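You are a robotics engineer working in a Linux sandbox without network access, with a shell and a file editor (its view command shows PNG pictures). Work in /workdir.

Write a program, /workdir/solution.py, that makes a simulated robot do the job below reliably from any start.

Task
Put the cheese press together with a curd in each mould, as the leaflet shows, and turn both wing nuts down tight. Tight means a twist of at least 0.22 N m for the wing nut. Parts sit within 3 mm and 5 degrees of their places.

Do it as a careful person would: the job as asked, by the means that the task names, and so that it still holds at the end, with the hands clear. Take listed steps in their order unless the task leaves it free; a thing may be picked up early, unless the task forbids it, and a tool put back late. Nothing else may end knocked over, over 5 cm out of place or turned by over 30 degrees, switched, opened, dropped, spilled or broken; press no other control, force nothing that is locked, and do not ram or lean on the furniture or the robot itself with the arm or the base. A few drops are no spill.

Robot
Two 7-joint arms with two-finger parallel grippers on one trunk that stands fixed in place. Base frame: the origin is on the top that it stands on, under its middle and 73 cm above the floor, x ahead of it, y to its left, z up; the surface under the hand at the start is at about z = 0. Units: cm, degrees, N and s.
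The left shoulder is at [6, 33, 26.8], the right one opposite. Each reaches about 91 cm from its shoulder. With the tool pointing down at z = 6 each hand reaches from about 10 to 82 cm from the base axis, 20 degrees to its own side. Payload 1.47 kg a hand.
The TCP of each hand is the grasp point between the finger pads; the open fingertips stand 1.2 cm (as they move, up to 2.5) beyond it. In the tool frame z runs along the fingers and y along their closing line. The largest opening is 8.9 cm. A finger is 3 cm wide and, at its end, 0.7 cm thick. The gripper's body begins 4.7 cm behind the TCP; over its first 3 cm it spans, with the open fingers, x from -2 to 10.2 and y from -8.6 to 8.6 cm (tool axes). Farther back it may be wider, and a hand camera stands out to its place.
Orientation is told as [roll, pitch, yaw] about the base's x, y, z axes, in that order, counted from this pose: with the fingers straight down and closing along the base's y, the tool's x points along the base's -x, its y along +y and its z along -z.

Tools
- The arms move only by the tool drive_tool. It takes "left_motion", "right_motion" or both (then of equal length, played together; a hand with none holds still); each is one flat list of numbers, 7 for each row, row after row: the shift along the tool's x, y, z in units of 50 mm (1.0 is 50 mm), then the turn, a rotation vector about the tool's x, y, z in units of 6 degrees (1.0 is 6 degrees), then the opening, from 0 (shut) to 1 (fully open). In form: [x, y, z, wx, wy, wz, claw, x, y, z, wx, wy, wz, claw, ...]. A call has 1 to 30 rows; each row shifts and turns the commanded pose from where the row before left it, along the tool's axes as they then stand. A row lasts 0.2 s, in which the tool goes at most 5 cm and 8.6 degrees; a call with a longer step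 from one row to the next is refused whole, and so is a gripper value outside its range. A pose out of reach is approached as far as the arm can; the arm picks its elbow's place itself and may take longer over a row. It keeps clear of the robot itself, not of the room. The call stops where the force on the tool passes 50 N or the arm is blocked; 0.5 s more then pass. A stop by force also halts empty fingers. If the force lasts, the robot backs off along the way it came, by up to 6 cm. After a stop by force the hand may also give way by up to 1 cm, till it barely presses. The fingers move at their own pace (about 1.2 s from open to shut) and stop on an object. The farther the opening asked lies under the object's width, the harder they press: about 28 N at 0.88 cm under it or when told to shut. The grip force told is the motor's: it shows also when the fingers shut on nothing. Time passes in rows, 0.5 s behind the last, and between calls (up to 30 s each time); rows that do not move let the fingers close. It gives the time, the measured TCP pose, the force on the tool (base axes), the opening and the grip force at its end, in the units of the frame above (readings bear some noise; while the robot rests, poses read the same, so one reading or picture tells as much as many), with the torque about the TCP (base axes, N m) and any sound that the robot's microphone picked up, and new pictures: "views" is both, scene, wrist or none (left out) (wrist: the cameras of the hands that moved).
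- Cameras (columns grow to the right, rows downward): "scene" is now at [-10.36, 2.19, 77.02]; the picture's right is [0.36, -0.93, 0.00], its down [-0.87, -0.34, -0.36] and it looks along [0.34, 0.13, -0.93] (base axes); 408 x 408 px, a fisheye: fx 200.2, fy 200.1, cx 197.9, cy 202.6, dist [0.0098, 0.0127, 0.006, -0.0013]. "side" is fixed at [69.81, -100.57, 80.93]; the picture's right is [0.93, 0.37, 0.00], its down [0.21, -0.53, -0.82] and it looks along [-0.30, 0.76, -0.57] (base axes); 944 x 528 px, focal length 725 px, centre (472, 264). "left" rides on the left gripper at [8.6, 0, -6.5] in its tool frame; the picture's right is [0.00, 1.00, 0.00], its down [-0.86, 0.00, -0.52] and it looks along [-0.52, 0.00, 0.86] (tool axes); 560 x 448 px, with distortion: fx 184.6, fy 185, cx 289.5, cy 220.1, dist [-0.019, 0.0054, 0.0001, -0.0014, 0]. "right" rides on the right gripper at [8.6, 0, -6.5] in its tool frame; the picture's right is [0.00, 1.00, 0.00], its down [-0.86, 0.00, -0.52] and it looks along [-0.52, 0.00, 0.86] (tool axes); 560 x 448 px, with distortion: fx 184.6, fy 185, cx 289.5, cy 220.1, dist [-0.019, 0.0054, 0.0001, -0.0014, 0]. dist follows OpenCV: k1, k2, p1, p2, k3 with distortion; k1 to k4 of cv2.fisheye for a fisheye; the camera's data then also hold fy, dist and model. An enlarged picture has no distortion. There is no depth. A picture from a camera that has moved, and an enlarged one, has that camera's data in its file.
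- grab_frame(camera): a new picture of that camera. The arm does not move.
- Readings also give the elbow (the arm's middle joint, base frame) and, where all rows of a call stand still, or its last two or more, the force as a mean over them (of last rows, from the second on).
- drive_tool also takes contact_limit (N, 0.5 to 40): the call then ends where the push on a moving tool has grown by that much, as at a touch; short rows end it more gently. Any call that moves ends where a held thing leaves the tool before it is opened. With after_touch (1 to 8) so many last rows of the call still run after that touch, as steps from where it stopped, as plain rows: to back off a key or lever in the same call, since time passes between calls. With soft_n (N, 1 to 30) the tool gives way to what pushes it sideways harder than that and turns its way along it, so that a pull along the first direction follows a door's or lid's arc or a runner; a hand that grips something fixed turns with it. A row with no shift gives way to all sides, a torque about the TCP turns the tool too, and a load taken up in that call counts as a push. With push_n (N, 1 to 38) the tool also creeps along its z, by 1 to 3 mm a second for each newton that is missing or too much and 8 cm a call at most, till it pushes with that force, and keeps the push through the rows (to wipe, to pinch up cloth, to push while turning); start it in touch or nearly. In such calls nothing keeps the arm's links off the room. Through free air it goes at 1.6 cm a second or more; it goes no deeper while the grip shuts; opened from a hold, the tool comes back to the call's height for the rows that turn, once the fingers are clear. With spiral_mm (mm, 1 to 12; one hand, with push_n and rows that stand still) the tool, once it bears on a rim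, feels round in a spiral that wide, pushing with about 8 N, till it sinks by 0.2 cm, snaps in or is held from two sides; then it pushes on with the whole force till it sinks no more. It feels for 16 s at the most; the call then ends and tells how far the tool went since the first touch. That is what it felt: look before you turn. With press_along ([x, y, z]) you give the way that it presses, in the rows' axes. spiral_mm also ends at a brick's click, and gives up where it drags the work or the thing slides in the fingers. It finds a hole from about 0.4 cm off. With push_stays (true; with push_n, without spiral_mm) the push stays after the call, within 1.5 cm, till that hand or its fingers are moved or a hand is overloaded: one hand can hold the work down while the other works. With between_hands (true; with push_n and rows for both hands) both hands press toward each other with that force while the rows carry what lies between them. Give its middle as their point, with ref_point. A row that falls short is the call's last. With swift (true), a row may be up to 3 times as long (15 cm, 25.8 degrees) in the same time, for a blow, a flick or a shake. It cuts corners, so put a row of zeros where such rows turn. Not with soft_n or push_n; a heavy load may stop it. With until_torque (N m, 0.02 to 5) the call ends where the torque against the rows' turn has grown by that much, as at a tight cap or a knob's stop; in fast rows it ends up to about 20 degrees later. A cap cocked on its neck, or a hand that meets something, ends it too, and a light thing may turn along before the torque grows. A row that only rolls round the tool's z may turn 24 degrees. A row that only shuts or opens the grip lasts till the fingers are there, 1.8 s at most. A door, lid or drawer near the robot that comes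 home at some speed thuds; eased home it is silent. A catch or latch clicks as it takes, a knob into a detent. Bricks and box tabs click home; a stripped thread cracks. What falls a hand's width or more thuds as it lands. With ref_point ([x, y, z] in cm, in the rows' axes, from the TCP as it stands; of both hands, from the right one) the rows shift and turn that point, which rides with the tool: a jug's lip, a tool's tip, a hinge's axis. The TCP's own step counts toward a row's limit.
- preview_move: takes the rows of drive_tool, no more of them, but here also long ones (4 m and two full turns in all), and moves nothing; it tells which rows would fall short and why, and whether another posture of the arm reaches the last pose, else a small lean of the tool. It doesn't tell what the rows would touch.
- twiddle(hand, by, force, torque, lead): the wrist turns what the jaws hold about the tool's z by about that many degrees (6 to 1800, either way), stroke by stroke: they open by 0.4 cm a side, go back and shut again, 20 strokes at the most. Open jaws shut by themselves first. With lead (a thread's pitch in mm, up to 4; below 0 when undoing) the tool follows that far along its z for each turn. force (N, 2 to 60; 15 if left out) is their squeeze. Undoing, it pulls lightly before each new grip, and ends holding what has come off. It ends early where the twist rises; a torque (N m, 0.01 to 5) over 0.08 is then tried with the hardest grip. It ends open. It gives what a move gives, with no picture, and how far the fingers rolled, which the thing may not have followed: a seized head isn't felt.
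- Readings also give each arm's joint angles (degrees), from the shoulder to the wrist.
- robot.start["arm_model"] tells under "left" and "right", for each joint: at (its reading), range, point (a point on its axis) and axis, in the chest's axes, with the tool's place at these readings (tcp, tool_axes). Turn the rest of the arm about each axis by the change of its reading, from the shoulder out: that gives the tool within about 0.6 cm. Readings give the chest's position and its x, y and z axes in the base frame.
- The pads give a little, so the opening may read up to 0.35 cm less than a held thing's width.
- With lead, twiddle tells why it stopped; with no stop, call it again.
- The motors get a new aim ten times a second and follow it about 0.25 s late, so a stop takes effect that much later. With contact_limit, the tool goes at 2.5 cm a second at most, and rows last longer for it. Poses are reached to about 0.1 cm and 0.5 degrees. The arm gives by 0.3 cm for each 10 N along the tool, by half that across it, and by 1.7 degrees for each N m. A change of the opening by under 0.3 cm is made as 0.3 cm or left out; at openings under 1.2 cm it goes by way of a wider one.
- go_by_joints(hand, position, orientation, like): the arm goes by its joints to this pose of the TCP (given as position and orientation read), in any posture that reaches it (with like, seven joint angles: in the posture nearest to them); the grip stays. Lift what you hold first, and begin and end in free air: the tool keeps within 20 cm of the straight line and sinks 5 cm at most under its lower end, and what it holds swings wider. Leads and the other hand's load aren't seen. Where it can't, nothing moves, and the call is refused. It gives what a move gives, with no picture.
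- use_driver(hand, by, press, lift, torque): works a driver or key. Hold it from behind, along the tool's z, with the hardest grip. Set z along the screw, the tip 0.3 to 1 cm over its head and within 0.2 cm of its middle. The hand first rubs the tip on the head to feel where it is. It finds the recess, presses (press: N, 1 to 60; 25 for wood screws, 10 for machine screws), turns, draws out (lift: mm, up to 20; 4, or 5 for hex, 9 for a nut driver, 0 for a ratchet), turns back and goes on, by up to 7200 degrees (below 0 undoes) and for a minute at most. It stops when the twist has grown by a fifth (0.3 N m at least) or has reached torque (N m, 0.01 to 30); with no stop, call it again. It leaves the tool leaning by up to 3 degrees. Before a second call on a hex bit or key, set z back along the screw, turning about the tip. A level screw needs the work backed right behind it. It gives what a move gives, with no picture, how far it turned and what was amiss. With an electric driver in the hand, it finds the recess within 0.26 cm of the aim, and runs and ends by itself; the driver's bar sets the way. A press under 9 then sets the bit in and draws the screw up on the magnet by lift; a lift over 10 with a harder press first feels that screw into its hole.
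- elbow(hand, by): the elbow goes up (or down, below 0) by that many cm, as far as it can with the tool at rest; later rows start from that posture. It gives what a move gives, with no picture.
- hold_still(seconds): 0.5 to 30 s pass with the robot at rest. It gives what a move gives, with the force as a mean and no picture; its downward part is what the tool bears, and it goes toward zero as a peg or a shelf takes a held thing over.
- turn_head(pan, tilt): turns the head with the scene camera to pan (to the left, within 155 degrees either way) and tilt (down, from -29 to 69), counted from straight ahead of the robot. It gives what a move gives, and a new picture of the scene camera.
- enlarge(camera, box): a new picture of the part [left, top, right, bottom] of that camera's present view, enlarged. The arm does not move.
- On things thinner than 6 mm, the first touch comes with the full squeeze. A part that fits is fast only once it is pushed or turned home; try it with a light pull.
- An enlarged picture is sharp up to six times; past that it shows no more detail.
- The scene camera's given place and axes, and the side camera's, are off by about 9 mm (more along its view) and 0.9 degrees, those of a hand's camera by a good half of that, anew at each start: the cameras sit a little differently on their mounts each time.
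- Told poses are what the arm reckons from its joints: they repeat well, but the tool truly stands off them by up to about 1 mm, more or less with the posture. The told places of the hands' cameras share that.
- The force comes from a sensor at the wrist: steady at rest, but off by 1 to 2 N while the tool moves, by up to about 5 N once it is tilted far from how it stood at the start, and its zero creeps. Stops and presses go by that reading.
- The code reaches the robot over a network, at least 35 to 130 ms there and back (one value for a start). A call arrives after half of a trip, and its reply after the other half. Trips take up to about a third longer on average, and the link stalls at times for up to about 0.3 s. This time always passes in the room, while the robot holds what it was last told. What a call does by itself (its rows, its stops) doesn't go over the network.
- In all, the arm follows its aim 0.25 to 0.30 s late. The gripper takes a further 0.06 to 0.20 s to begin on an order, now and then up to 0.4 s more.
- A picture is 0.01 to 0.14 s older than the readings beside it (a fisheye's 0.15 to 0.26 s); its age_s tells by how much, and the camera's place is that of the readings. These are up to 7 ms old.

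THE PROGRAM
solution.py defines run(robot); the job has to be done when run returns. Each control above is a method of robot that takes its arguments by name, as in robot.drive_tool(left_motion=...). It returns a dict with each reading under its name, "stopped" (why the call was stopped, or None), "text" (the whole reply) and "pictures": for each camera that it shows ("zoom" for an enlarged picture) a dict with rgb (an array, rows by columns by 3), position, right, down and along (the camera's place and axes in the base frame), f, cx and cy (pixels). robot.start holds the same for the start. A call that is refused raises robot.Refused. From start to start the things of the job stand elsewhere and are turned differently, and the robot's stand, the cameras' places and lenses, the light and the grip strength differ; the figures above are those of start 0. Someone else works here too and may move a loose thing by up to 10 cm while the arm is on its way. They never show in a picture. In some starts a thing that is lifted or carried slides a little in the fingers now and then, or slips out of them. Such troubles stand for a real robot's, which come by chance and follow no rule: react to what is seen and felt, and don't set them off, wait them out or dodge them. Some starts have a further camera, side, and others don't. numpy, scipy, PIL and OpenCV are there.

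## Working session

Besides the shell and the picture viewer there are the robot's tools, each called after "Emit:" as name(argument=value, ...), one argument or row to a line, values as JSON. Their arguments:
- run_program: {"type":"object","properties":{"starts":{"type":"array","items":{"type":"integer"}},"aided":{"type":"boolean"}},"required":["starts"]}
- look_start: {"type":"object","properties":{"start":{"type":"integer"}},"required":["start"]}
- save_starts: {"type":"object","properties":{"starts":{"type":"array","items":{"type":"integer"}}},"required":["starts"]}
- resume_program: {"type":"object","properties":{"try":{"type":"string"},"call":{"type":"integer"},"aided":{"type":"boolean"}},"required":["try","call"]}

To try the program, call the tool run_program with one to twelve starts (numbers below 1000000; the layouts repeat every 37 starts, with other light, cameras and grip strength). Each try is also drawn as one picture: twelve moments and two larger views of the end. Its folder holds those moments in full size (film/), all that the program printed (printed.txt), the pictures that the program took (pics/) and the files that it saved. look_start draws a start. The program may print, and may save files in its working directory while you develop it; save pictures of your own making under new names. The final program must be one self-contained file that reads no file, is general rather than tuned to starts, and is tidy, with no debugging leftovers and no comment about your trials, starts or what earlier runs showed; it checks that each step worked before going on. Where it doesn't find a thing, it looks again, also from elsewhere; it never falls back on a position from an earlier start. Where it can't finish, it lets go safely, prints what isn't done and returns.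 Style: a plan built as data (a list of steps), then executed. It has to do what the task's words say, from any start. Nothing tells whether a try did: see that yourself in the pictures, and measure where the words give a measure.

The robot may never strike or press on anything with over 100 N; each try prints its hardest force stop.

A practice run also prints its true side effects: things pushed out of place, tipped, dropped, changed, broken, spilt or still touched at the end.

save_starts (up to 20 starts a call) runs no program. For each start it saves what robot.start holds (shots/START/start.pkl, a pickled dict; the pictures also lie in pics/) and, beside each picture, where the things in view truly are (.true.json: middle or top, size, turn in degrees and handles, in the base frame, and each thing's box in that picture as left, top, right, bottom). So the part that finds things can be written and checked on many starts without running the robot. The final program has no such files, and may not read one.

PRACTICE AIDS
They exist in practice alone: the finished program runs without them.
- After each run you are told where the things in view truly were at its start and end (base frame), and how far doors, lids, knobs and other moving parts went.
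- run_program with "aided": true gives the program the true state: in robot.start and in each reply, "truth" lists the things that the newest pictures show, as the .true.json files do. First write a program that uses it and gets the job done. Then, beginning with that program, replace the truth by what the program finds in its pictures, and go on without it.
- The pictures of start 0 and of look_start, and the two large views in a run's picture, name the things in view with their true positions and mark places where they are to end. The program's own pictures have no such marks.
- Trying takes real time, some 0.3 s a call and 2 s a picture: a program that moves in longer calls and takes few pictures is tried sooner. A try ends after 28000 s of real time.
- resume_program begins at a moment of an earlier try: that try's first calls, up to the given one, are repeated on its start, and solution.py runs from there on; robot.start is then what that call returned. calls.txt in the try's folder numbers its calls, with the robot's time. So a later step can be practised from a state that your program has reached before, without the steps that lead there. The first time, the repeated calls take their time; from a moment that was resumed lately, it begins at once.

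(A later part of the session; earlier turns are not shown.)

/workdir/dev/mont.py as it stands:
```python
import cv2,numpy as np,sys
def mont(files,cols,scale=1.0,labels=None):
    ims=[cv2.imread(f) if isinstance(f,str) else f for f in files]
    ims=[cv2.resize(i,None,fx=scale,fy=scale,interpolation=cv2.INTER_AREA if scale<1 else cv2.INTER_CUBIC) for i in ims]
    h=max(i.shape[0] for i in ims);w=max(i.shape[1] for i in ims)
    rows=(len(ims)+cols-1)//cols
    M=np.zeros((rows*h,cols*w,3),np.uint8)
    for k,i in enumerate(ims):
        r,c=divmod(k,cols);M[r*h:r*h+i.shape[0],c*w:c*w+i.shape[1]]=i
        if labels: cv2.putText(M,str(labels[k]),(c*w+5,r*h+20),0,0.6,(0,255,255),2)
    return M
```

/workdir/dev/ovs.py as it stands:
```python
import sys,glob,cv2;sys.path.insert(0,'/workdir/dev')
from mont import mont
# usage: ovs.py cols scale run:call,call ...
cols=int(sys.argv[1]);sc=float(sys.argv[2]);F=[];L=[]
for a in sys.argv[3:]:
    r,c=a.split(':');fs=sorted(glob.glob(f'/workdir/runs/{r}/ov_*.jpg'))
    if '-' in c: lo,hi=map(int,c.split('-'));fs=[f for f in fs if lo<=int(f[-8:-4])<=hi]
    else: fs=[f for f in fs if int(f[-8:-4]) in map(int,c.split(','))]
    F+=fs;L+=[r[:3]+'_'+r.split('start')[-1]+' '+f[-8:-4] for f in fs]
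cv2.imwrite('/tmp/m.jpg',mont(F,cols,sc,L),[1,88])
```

```bash
cd /workdir; grep -n -B7 -A3 "TROUBLE" runs/014_start27/out.txt | grep -v "detect\|recheck" | sed 's/  */ /g' | cut -c1-150 | head -32; echo; sed -n 92,117p runs/014_start8/out.txt | grep -v "detect\|recheck"| sed 's/  */ /g' | cut -c1-150;  python3 dev/ovs.py 4 0.8 014_start8:172-197,  2>/dev/null || python3 dev/ovs.py 4 0.8 014_start8:172-197 014_start8:410,431 014_start0:298,319,339,360,383,403
```

```text
16- 88.7 #66 things [('pan', [25.9, 4.5, 2.0], 0), ('mould holder', [38.7, 4.4, 2.7], 0), ('guide bar', [24.1, -27.3, 1.7], 0), ('press bar', [47.5, -
17- 88.7 #66 ===== 00
18- 88.7 #67 grasp right pan 0.39 [44.92 56.52 4.1 -0. 0. 33.46] [35.05 11.57 6.2 -0. -0. 78.63] [ 0. -4.85 3.1 ] 2.10 0.00
19- 108.8 #70 refit pan [ 0.14 -0.12 -0.14 -0. -0. 0.02] 0.92 0.99 236
20- 115.6 #73 gripped False 0.27 25.4 [ 0.1 -0.3 -0.2] [0.3 0.06 0.02]
21- 115.6 #74 stop stopped in row 3 (right hand): the held thing left the tool; the comma
22: 117.0 #74 TROUBLE the right hand did not get there: stopped in row 3 (right hand): the held thing left the tool; the commanded pose is now the mea
--
43- 174.8 #114 refit pan [-0.12 0.15 -0.1 0.11 0.08 0.01] 0.95 0.99 245
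44- 174.8 #114 truth [ 35.2 -26.16 4.1 ] [('blue whey pan', [35.3, -26.2, 4.1], [3.1, 5.1], 0, -90.0)]
45- 174.8 #114 ===== 01
46- 182.8 #118 grasp right mould holder 1.11 [ 49.72 48.88 2.84 -0. 0. -48.9 ] [ 29.99 13.18 5.34 0. -0. -13.22] [0. 0. 1.84] 8.90 0.00
47- 188.0 #121 refit mould holder [-0.09 0.14 0.03 0. -0. 0.01] 0.96 0.84 327
48- 195.1 #124 gripped False 7.75 26.8 [-1.4 -4.1 7.3] [ 0.03 0.12 -0.03]
49- 196.3 #126 stop stopped in row 3 (right hand): the held thing left the tool; the comma
50: 197.6 #126 TROUBLE the right hand did not get there: stopped in row 3 (right hand): the held thing left the tool; the commanded pose is now the me
--
98- 338.6 #221 refit mould [-0.03 0.02 -0.03 0.01 0.01 0. ] 0.90 0.93 116
99- 338.6 #221 refit mould [-0.04 0.04 -0.1 0.15 0.25 0. ] 0.90 0.95 116
100- 338.6 #221 truth [ 35.52 -19.24 6.75] [('cheese mould', [35.4, -19.4, 6.8], [3.5, 10.0], 0, 101.0)]
101- 338.6 #221 ===== 05
102- 338.6 #222 grasp right curd 1.46 [ 42.01 -49.52 5.99 -0. -0. 39.1 ] [ 30.37 13.25 8.91 0. -0. -28.41] [0. 0. 5.01] 6.50 3.60
103- 346.5 #225 refit curd [-0. 0.02 -0.01 -0. -0. 0. ] 0.87 0.96 94
104- 352.6 #228 stop stopped in row 1 (right hand): the held thing left the tool; the comma
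105: 355.0 #228 TROUBLE the right hand did not get there: stopped in row 1 (right hand): the held thing left the tool; the commanded pose is now the m
106- 356.5 #230 grasp right curd 1.46 [ 42.01 -49.5 5.99 0. 0. 39.07] [ 30.37 13.25 8.91 0. -0. -28.41] [0. 0. 5.01] 6.50 3.60
107- 361.8 #233 refit curd [ 0.18 -0.1 -0.02 0. -0. -0. ] 0.87 0.90 94
108- 368.5 #236 gripped False 3.92 4.8 [ 0.7 -0.8 1.4] [0.11 0.11 0.02]
109: 371.3 #238 TROUBLE the fingers missed the curd

 256.2 #171 lower True 0.98 [ 0.2 -0.3 0.1] [ 0.04 -0.01 0.02]
 273.5 #172 spiral [-0.34 -0.23 -0.37] None
 273.5 #173 stop stopped in row 4 (right hand): the force on the tool changed by as muc
 274.8 #173 lower True 0.58 [0.7 0.4 0. ] [0.13 0.07 0.04]
 292.1 #174 spiral [ 0.28 0.6 -0.06] None
 292.1 #175 stop stopped in row 3 (right hand): the force on the tool changed by as muc
 293.4 #175 lower True 0.50 [-0.8 0.3 -0.2] [ 0.1 -0.01 -0.01]
 296.7 #179 hold 0 0 0 [ 0.11 -0.07 -0.04 0.31 1.02 -0.54] 0.45 0.85 50 5.8 25.0
 296.7 #179 hold 0.40 0 0 [-0.06 -0.21 0.57 0.22 2. -0.38] 0.33 0.86 124 5.8 25.0
 296.7 #179 hold 0 0 10 [ 0.1 0.03 -0.07 0.08 7.89 -0.14] 0.40 0.83 46 5.8 25.0
 296.7 #179 hold 0 0 -10 [ 0.24 -0.08 -0.05 1.24 -6.67 -1.87] 0.32 0.85 92 5.8 25.0
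 296.7 #179 hold 0.90 0 0 [-0.19 -0.22 0.91 0.51 2.9 -0.94] 0.24 0.86 127 5.8 25.0
 296.7 #179 hold 0.40 0 22 [ 0.18 0.07 0.32 0.1 18.91 -0.22] 0.27 0.80 50 5.8 25.0
 296.7 #179 hold 0.40 0 -22 [ 0.47 0.12 0.41 -0.03 -19.61 0.01] 0.22 0.83 106 5.8 25.0
 296.7 #179 hold 0 0 40 [ 0.12 0.14 0.04 0.7 40.05 -1.46] 0.18 0.85 69 5.8 25.0
 296.7 #179 hold 0 0 -40 [ 0.39 0. -0.02 0.17 -44.29 -0.02] 0.19 0.85 100 5.8 25.0
 296.7 #179 TROUBLE the mould is not as it should be between the fingers
 298.6 #181 preview right hand would fall short: row 6, 7, 8, 9 (row 6: joint 1 at its end (1 is at the shoulder); short by 7.1 cm and 0.0 degrees; an
 298.6 #182 preview right hand would fall short: row 12, 13, 14, 15, 16, 17, 18, 19, 20, 21 (row 12: joint 1 at its end (1 is at the shoulder); short 
 298.6 #183 preview right hand would fall short: row 15, 16, 17, 18, 19, 20, 21, 22 (row 15: joint 1 at its end (1 is at the shoulder); short by 1.4 c
 298.6 #184 preview right hand would fall short: row 6, 7, 8, 9, 10 (row 6: joint 1 at its end (1 is at the shoulder); short by 5.8 cm and 0.0 degrees
 298.6 #185 stop stopped in row 7 (right hand): the force on the tool changed by as muc
 316.0 #192 grasp left mould 0.01 [ 36.69 -36.84 9.82 -0.29 -0.01 -23.22] [ 36.81 -36.85 9.22 0. -0. -23.37] [0. 0. 5.72] 7.60 0.00
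 320.9 #195 refit mould [-1.09 -0.01 -0.08 0.1 2.31 0.01] 0.50 0.89 116
 320.9 #195 TROUBLE the mould is no longer where it was
```

View /tmp/m.jpg

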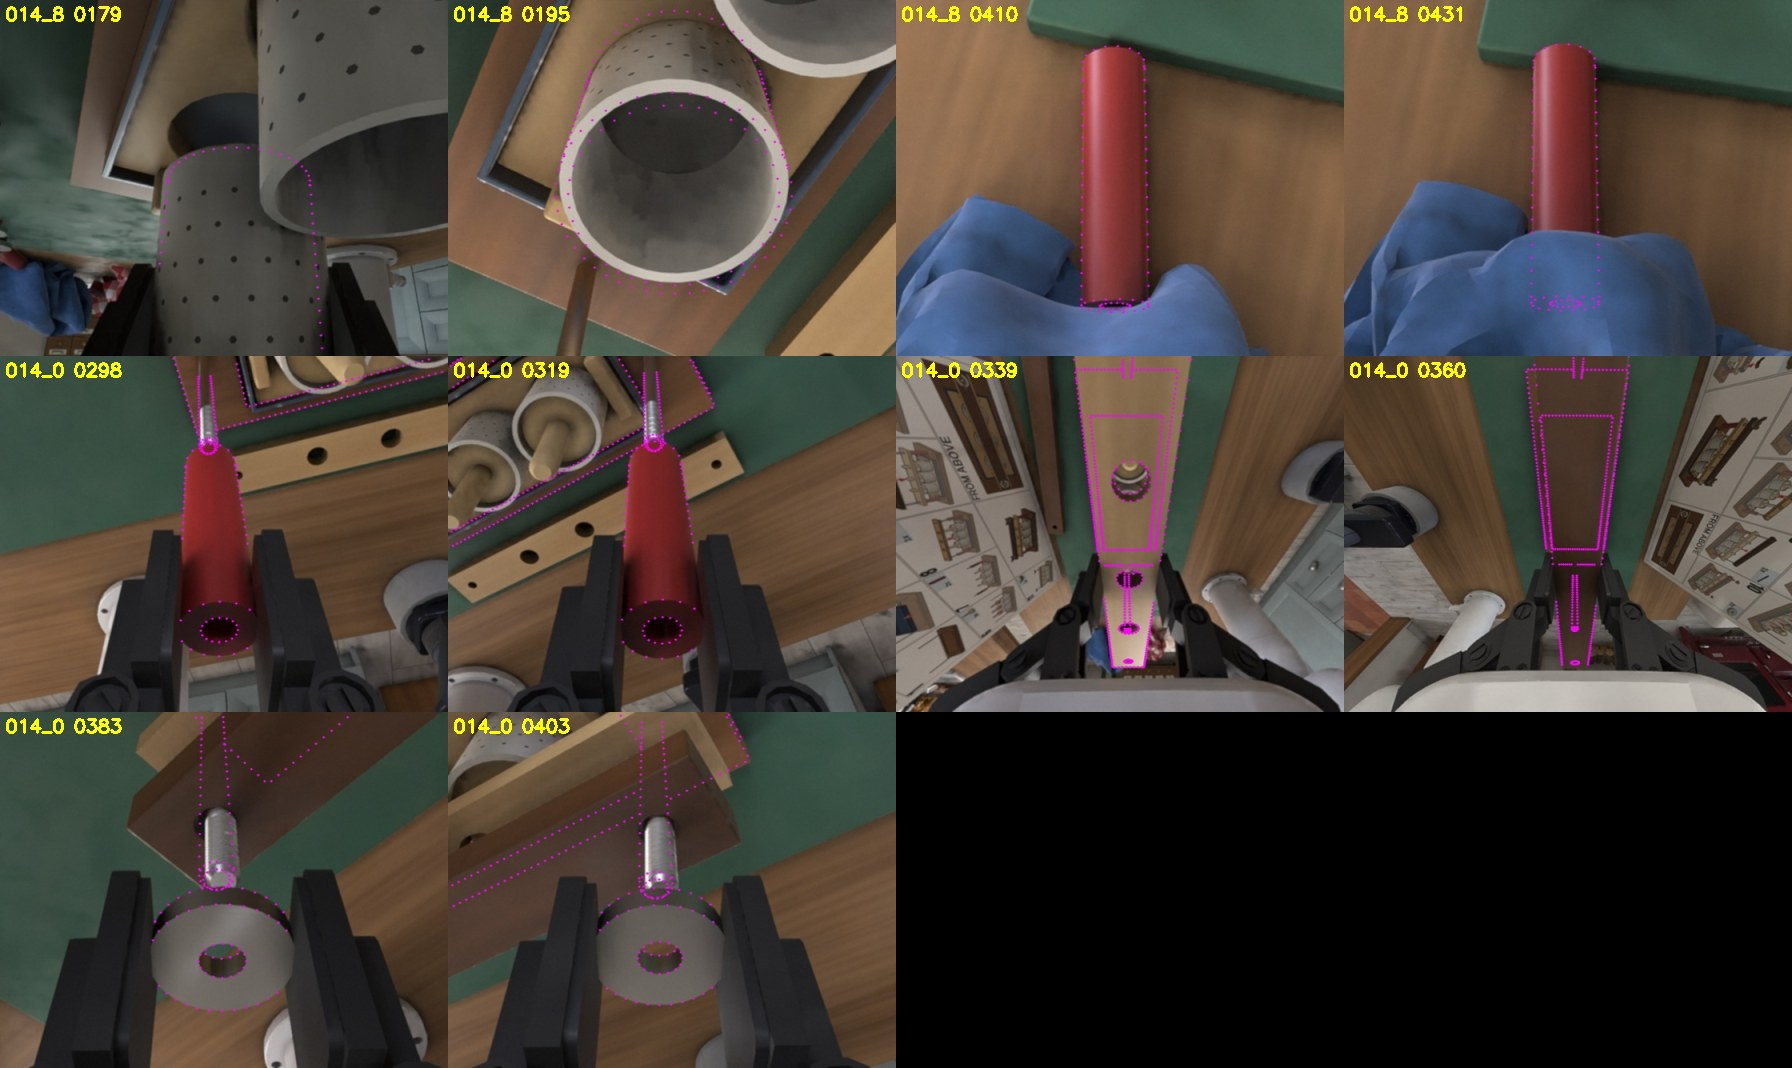

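```bash
cd /workdir; sed -n 19,62p runs/014_start27/out.txt | grep -v "recheck" | sed 's/  */ /g' | cut -c1-170; sed -n 160,171p runs/014_start8/calls.txt; grep -n "#16[0-9] \|#15[5-9] " runs/014_start8/out.txt | sed 's/  */ /g' | cut -c1-170
```

```text
 108.8 #70 refit pan [ 0.14 -0.12 -0.14 -0. -0. 0.02] 0.92 0.99 236
 115.6 #73 gripped False 0.27 25.4 [ 0.1 -0.3 -0.2] [0.3 0.06 0.02]
 115.6 #74 stop stopped in row 3 (right hand): the held thing left the tool; the comma
 117.0 #74 TROUBLE the right hand did not get there: stopped in row 3 (right hand): the held thing left the tool; the commanded pose is now the measured one
 143.9 #91 detect pan (0.78 m0.82 n1177 [26 4 1] 0) (0.82 m0.76 n657 [26 4 3] 180) (0.49 m0.52 n1148 [26 7 1] 0)
 143.9 #91 things [('mould holder', [38.7, 4.5, 2.7], 0), ('guide bar', [24.1, -27.3, 1.7], 0), ('press bar', [47.5, -26.0, 1.9], 0), ('mould', [24.6, -64.9, 4.2], 0), ('
 143.9 #92 grasp left pan 0.57 [ 32.43 -61.44 4.1 -0. -0. -28.96] [ 63.94 -67.34 6.2 -0. -0. -22.46] [ 0. -4.85 3.1 ] 2.10 0.00
 150.6 #95 refit pan [-0.01 -0.02 -0.08 -0. -0. 0.02] 0.96 0.99 236
 157.3 #98 gripped False 0.27 25.2 [ 0.3 -0.6 1.7] [0.41 0. 0. ]
 159.7 #101 hold 0 0 0 [-0.08 0.02 0.05 -0.31 0.06 -0.14] 0.92 0.98 187 0.27 25.2
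 164.5 #104 hold 0 0 0 [-0.17 0. 0.11 -1.87 1.48 0.12] 0.70 0.98 190 0.27 25.0
 164.5 #104 refit base [ 0.02 -0.14 0.01 -0. -0. -0.17] 0.90 0.51 35
 165.9 #106 hold 0 0 0 [ 0.12 0.01 0.23 0.35 -1.34 0.05] 0.94 0.99 191 0.27 25.6
 165.9 #106 refit base [ 0.01 0.03 -0. 0. -0. -0.1 ] 0.91 0.71 32
 167.0 #108 hold 0 0 0 [ 0.02 -0. 0.06 0.34 -0.04 -0.03] 0.94 0.99 192 0.27 24.9
 167.0 #108 refit base [ 0.02 -0.01 0.01 0. -0. 0.01] 0.95 0.50 34
 168.0 #110 stop stopped in row 8 (left hand): the force on the tool changed by as much
 170.5 #110 lower True -0.10 [1.1 0.3 1.3] [-0.07 0.05 0.05]
 174.8 #114 refit pan [-0.12 0.16 -0.06 0.04 0.03 0.02] 0.94 0.99 245
 174.8 #114 refit pan [-0.12 0.15 -0.1 0.11 0.08 0.01] 0.95 0.99 245
 174.8 #114 truth [ 35.2 -26.16 4.1 ] [('blue whey pan', [35.3, -26.2, 4.1], [3.1, 5.1], 0, -90.0)]
 174.8 #114 ===== 01
 182.8 #118 grasp right mould holder 1.11 [ 49.72 48.88 2.84 -0. 0. -48.9 ] [ 29.99 13.18 5.34 0. -0. -13.22] [0. 0. 1.84] 8.90 0.00
 188.0 #121 refit mould holder [-0.09 0.14 0.03 0. -0. 0.01] 0.96 0.84 327
 195.1 #124 gripped False 7.75 26.8 [-1.4 -4.1 7.3] [ 0.03 0.12 -0.03]
 196.3 #126 stop stopped in row 3 (right hand): the held thing left the tool; the comma
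 197.6 #126 TROUBLE the right hand did not get there: stopped in row 3 (right hand): the held thing left the tool; the commanded pose is now the measured one
 223.3 #143 detect mould holder (0.73 m0.66 n1175 [39 5 1] 0) (0.37 m0.48 n1276 [39 11 1] 0) (0.24 m0.48 n1245 [39 5 4] 150) (0.61 m0.44 n873 [39 -2 1] 0)
 223.3 #143 things [('guide bar', [24.1, -27.3, 1.7], 0), ('press bar', [47.5, -26.0, 1.9], 0), ('mould', [24.6, -64.9, 4.2], 0), ('mould', [15.1, -43.6, 3.2], 0), ('moul
 229.0 #146 grasp right mould holder 1.12 [ 49.77 49.13 2.84 -0. 0. -48.59] [ 29.99 13.18 5.34 0. -0. -13.22] [0. 0. 1.84] 8.90 0.00
 234.2 #149 refit mould holder [-0.12 0.15 0.03 0. -0. -0.03] 0.95 0.83 327
 241.4 #152 gripped False 7.75 27.6 [ 0.3 -0.1 0.7] [0.39 0.08 0.13]
 243.9 #155 hold 0 0 0 [ 0.04 0.02 0.03 -0.15 -0.17 -0.15] 0.74 0.81 254 7.75 26.5
 248.6 #158 hold 0 0 0 [-0.01 0. 0.01 0.05 0.04 -0.05] 0.81 0.78 254 7.75 27.1
 248.6 #158 refit pan [ 0.12 -0.21 -0.1 -0. -0. 0.06] 0.85 0.95 140
 250.1 #160 stop stopped in row 13 (right hand): the force on the tool changed by as mu
160 242.5 s drive_tool
161 243.8 s drive_tool
162 243.9 s enlarge
163 244.2 s preview_move
164 250.3 s drive_tool
165 250.4 s enlarge
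166 251.7 s drive_tool
167 251.8 s enlarge
168 252.8 s drive_tool
169 252.9 s enlarge
170 254.1 s drive_tool
171 256.2 s drive_tool
72: 234.4 #156 refit mould [ 0.4 0.15 -0.1 -0.21 -0.47 0.05] 0.84 0.97 142
73: 241.3 #159 gripped False 5.8 25.3 [-0.1 0.2 -0.3] [-0.01 0.05 0. ]
74: 243.8 #162 hold 0 0 0 [-0.16 0.01 0.37 -0.09 5.29 0.14] 0.72 0.99 122 5.8 25.0
75: 250.3 #165 hold 0 0 0 [-0.05 0.05 0.16 -0.13 2.83 0.2 ] 0.64 0.88 79 5.8 24.7
76: 250.3 #165 hold 0.40 0 0 [-0.19 -0.08 0.8 -0.04 3.27 0.06] 0.72 0.88 120 5.8 24.7
77: 250.3 #165 refit mould holder [ 0.26 0.13 0.01 -0. -0. 0.06] 0.89 0.73 34
78: 251.7 #167 hold 0 0 0 [-0.04 -0.05 -0.07 -0.01 -2.75 0.02] 0.58 0.88 73 5.8 25.2
79: 251.7 #167 hold 0.40 0 0 [-0.18 -0.05 0.17 0.01 -0.06 -0.02] 0.72 0.88 129 5.8 25.2
80: 251.7 #167 refit mould holder [ 0.05 -0.1 0.02 -0. -0. -0.11] 0.74 0.66 34
81: 252.8 #169 hold 0 0 0 [ 0.06 -0.02 -0.09 -0.01 -1.59 0.01] 0.52 0.91 68 5.8 24.9
82: 252.8 #169 hold 0.40 0 0 [-0.09 -0.04 0.12 0.04 0.05 -0.06] 0.61 0.91 129 5.8 24.9
83: 252.8 #169 hold 0 0 10 [ 0.03 0.04 -0.07 -0.27 5.94 0.44] 0.30 0.89 47 5.8 24.9
84: 252.8 #169 hold 0 0 -10 [ 0.22 -0.08 -0.05 0.45 -9.8 -0.61] 0.35 0.89 89 5.8 24.9
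85: 252.8 #169 hold 0.90 0 0 [ 0.02 -0.23 0.55 0.18 -9.45 -0.24] 0.37 0.92 120 5.8 24.9
86: 252.8 #169 hold 0.40 0 22 [ 0.1 0.07 0.34 -0.11 18.79 0.21] 0.24 0.87 44 5.8 24.9
87: 252.8 #169 hold 0.40 0 -22 [ 0.27 -0.13 0.26 0.99 -14.33 -1.29] 0.34 0.91 98 5.8 24.9
88: 252.8 #169 hold 0 0 40 [-0.1 0.26 0.16 0.02 43.85 -0.11] 0.19 0.90 69 5.8 24.9
89: 252.8 #169 hold 0 0 -40 [ 0.43 -0.06 0.02 0.48 -41.9 -0.11] 0.19 0.90 95 5.8 24.9
90: 252.8 #169 refit mould holder [-0.01 -0.02 0.02 -0. -0. -0.06] 0.81 0.66 33
```

View /workdir/runs/014_start0/film.png

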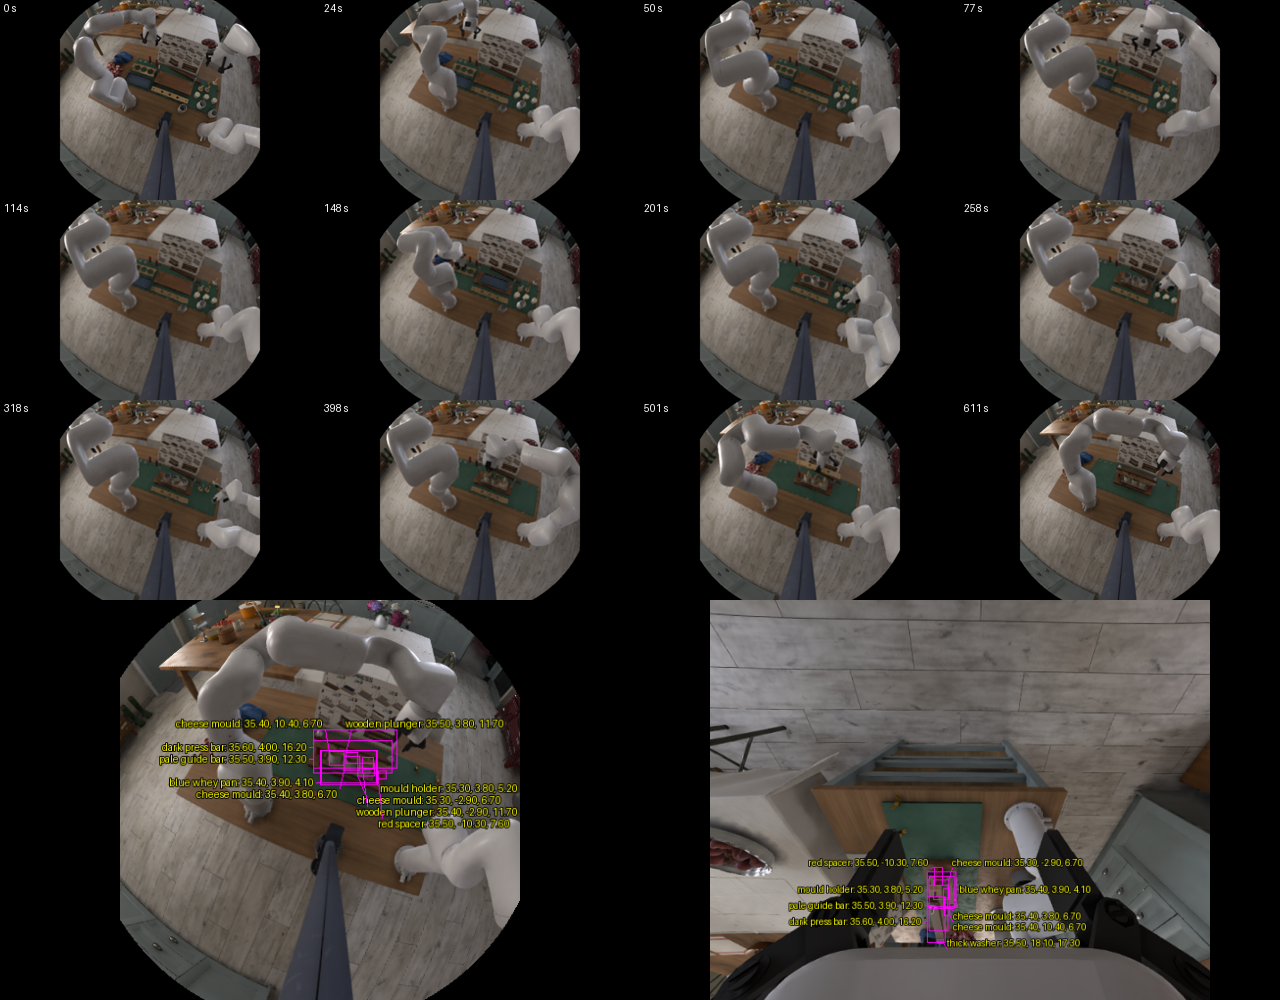

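```bash
cd /workdir; grep -n "#15[0-4] .*grasp" runs/014_start8/out.txt | sed 's/  */ /g' | cut -c1-170; python3 dev/ovs.py 3 1 014_start8:155-170 014_start27:101
```

```text
71: 230.3 #153 grasp right mould 4.60 [12.1 -8.19 6.29 0.11 14.66 7.75] [ 52.44 55.52 9.1 26.01 14.95 -115.62] [2.4 0. 5.08] 7.60 0.00
```

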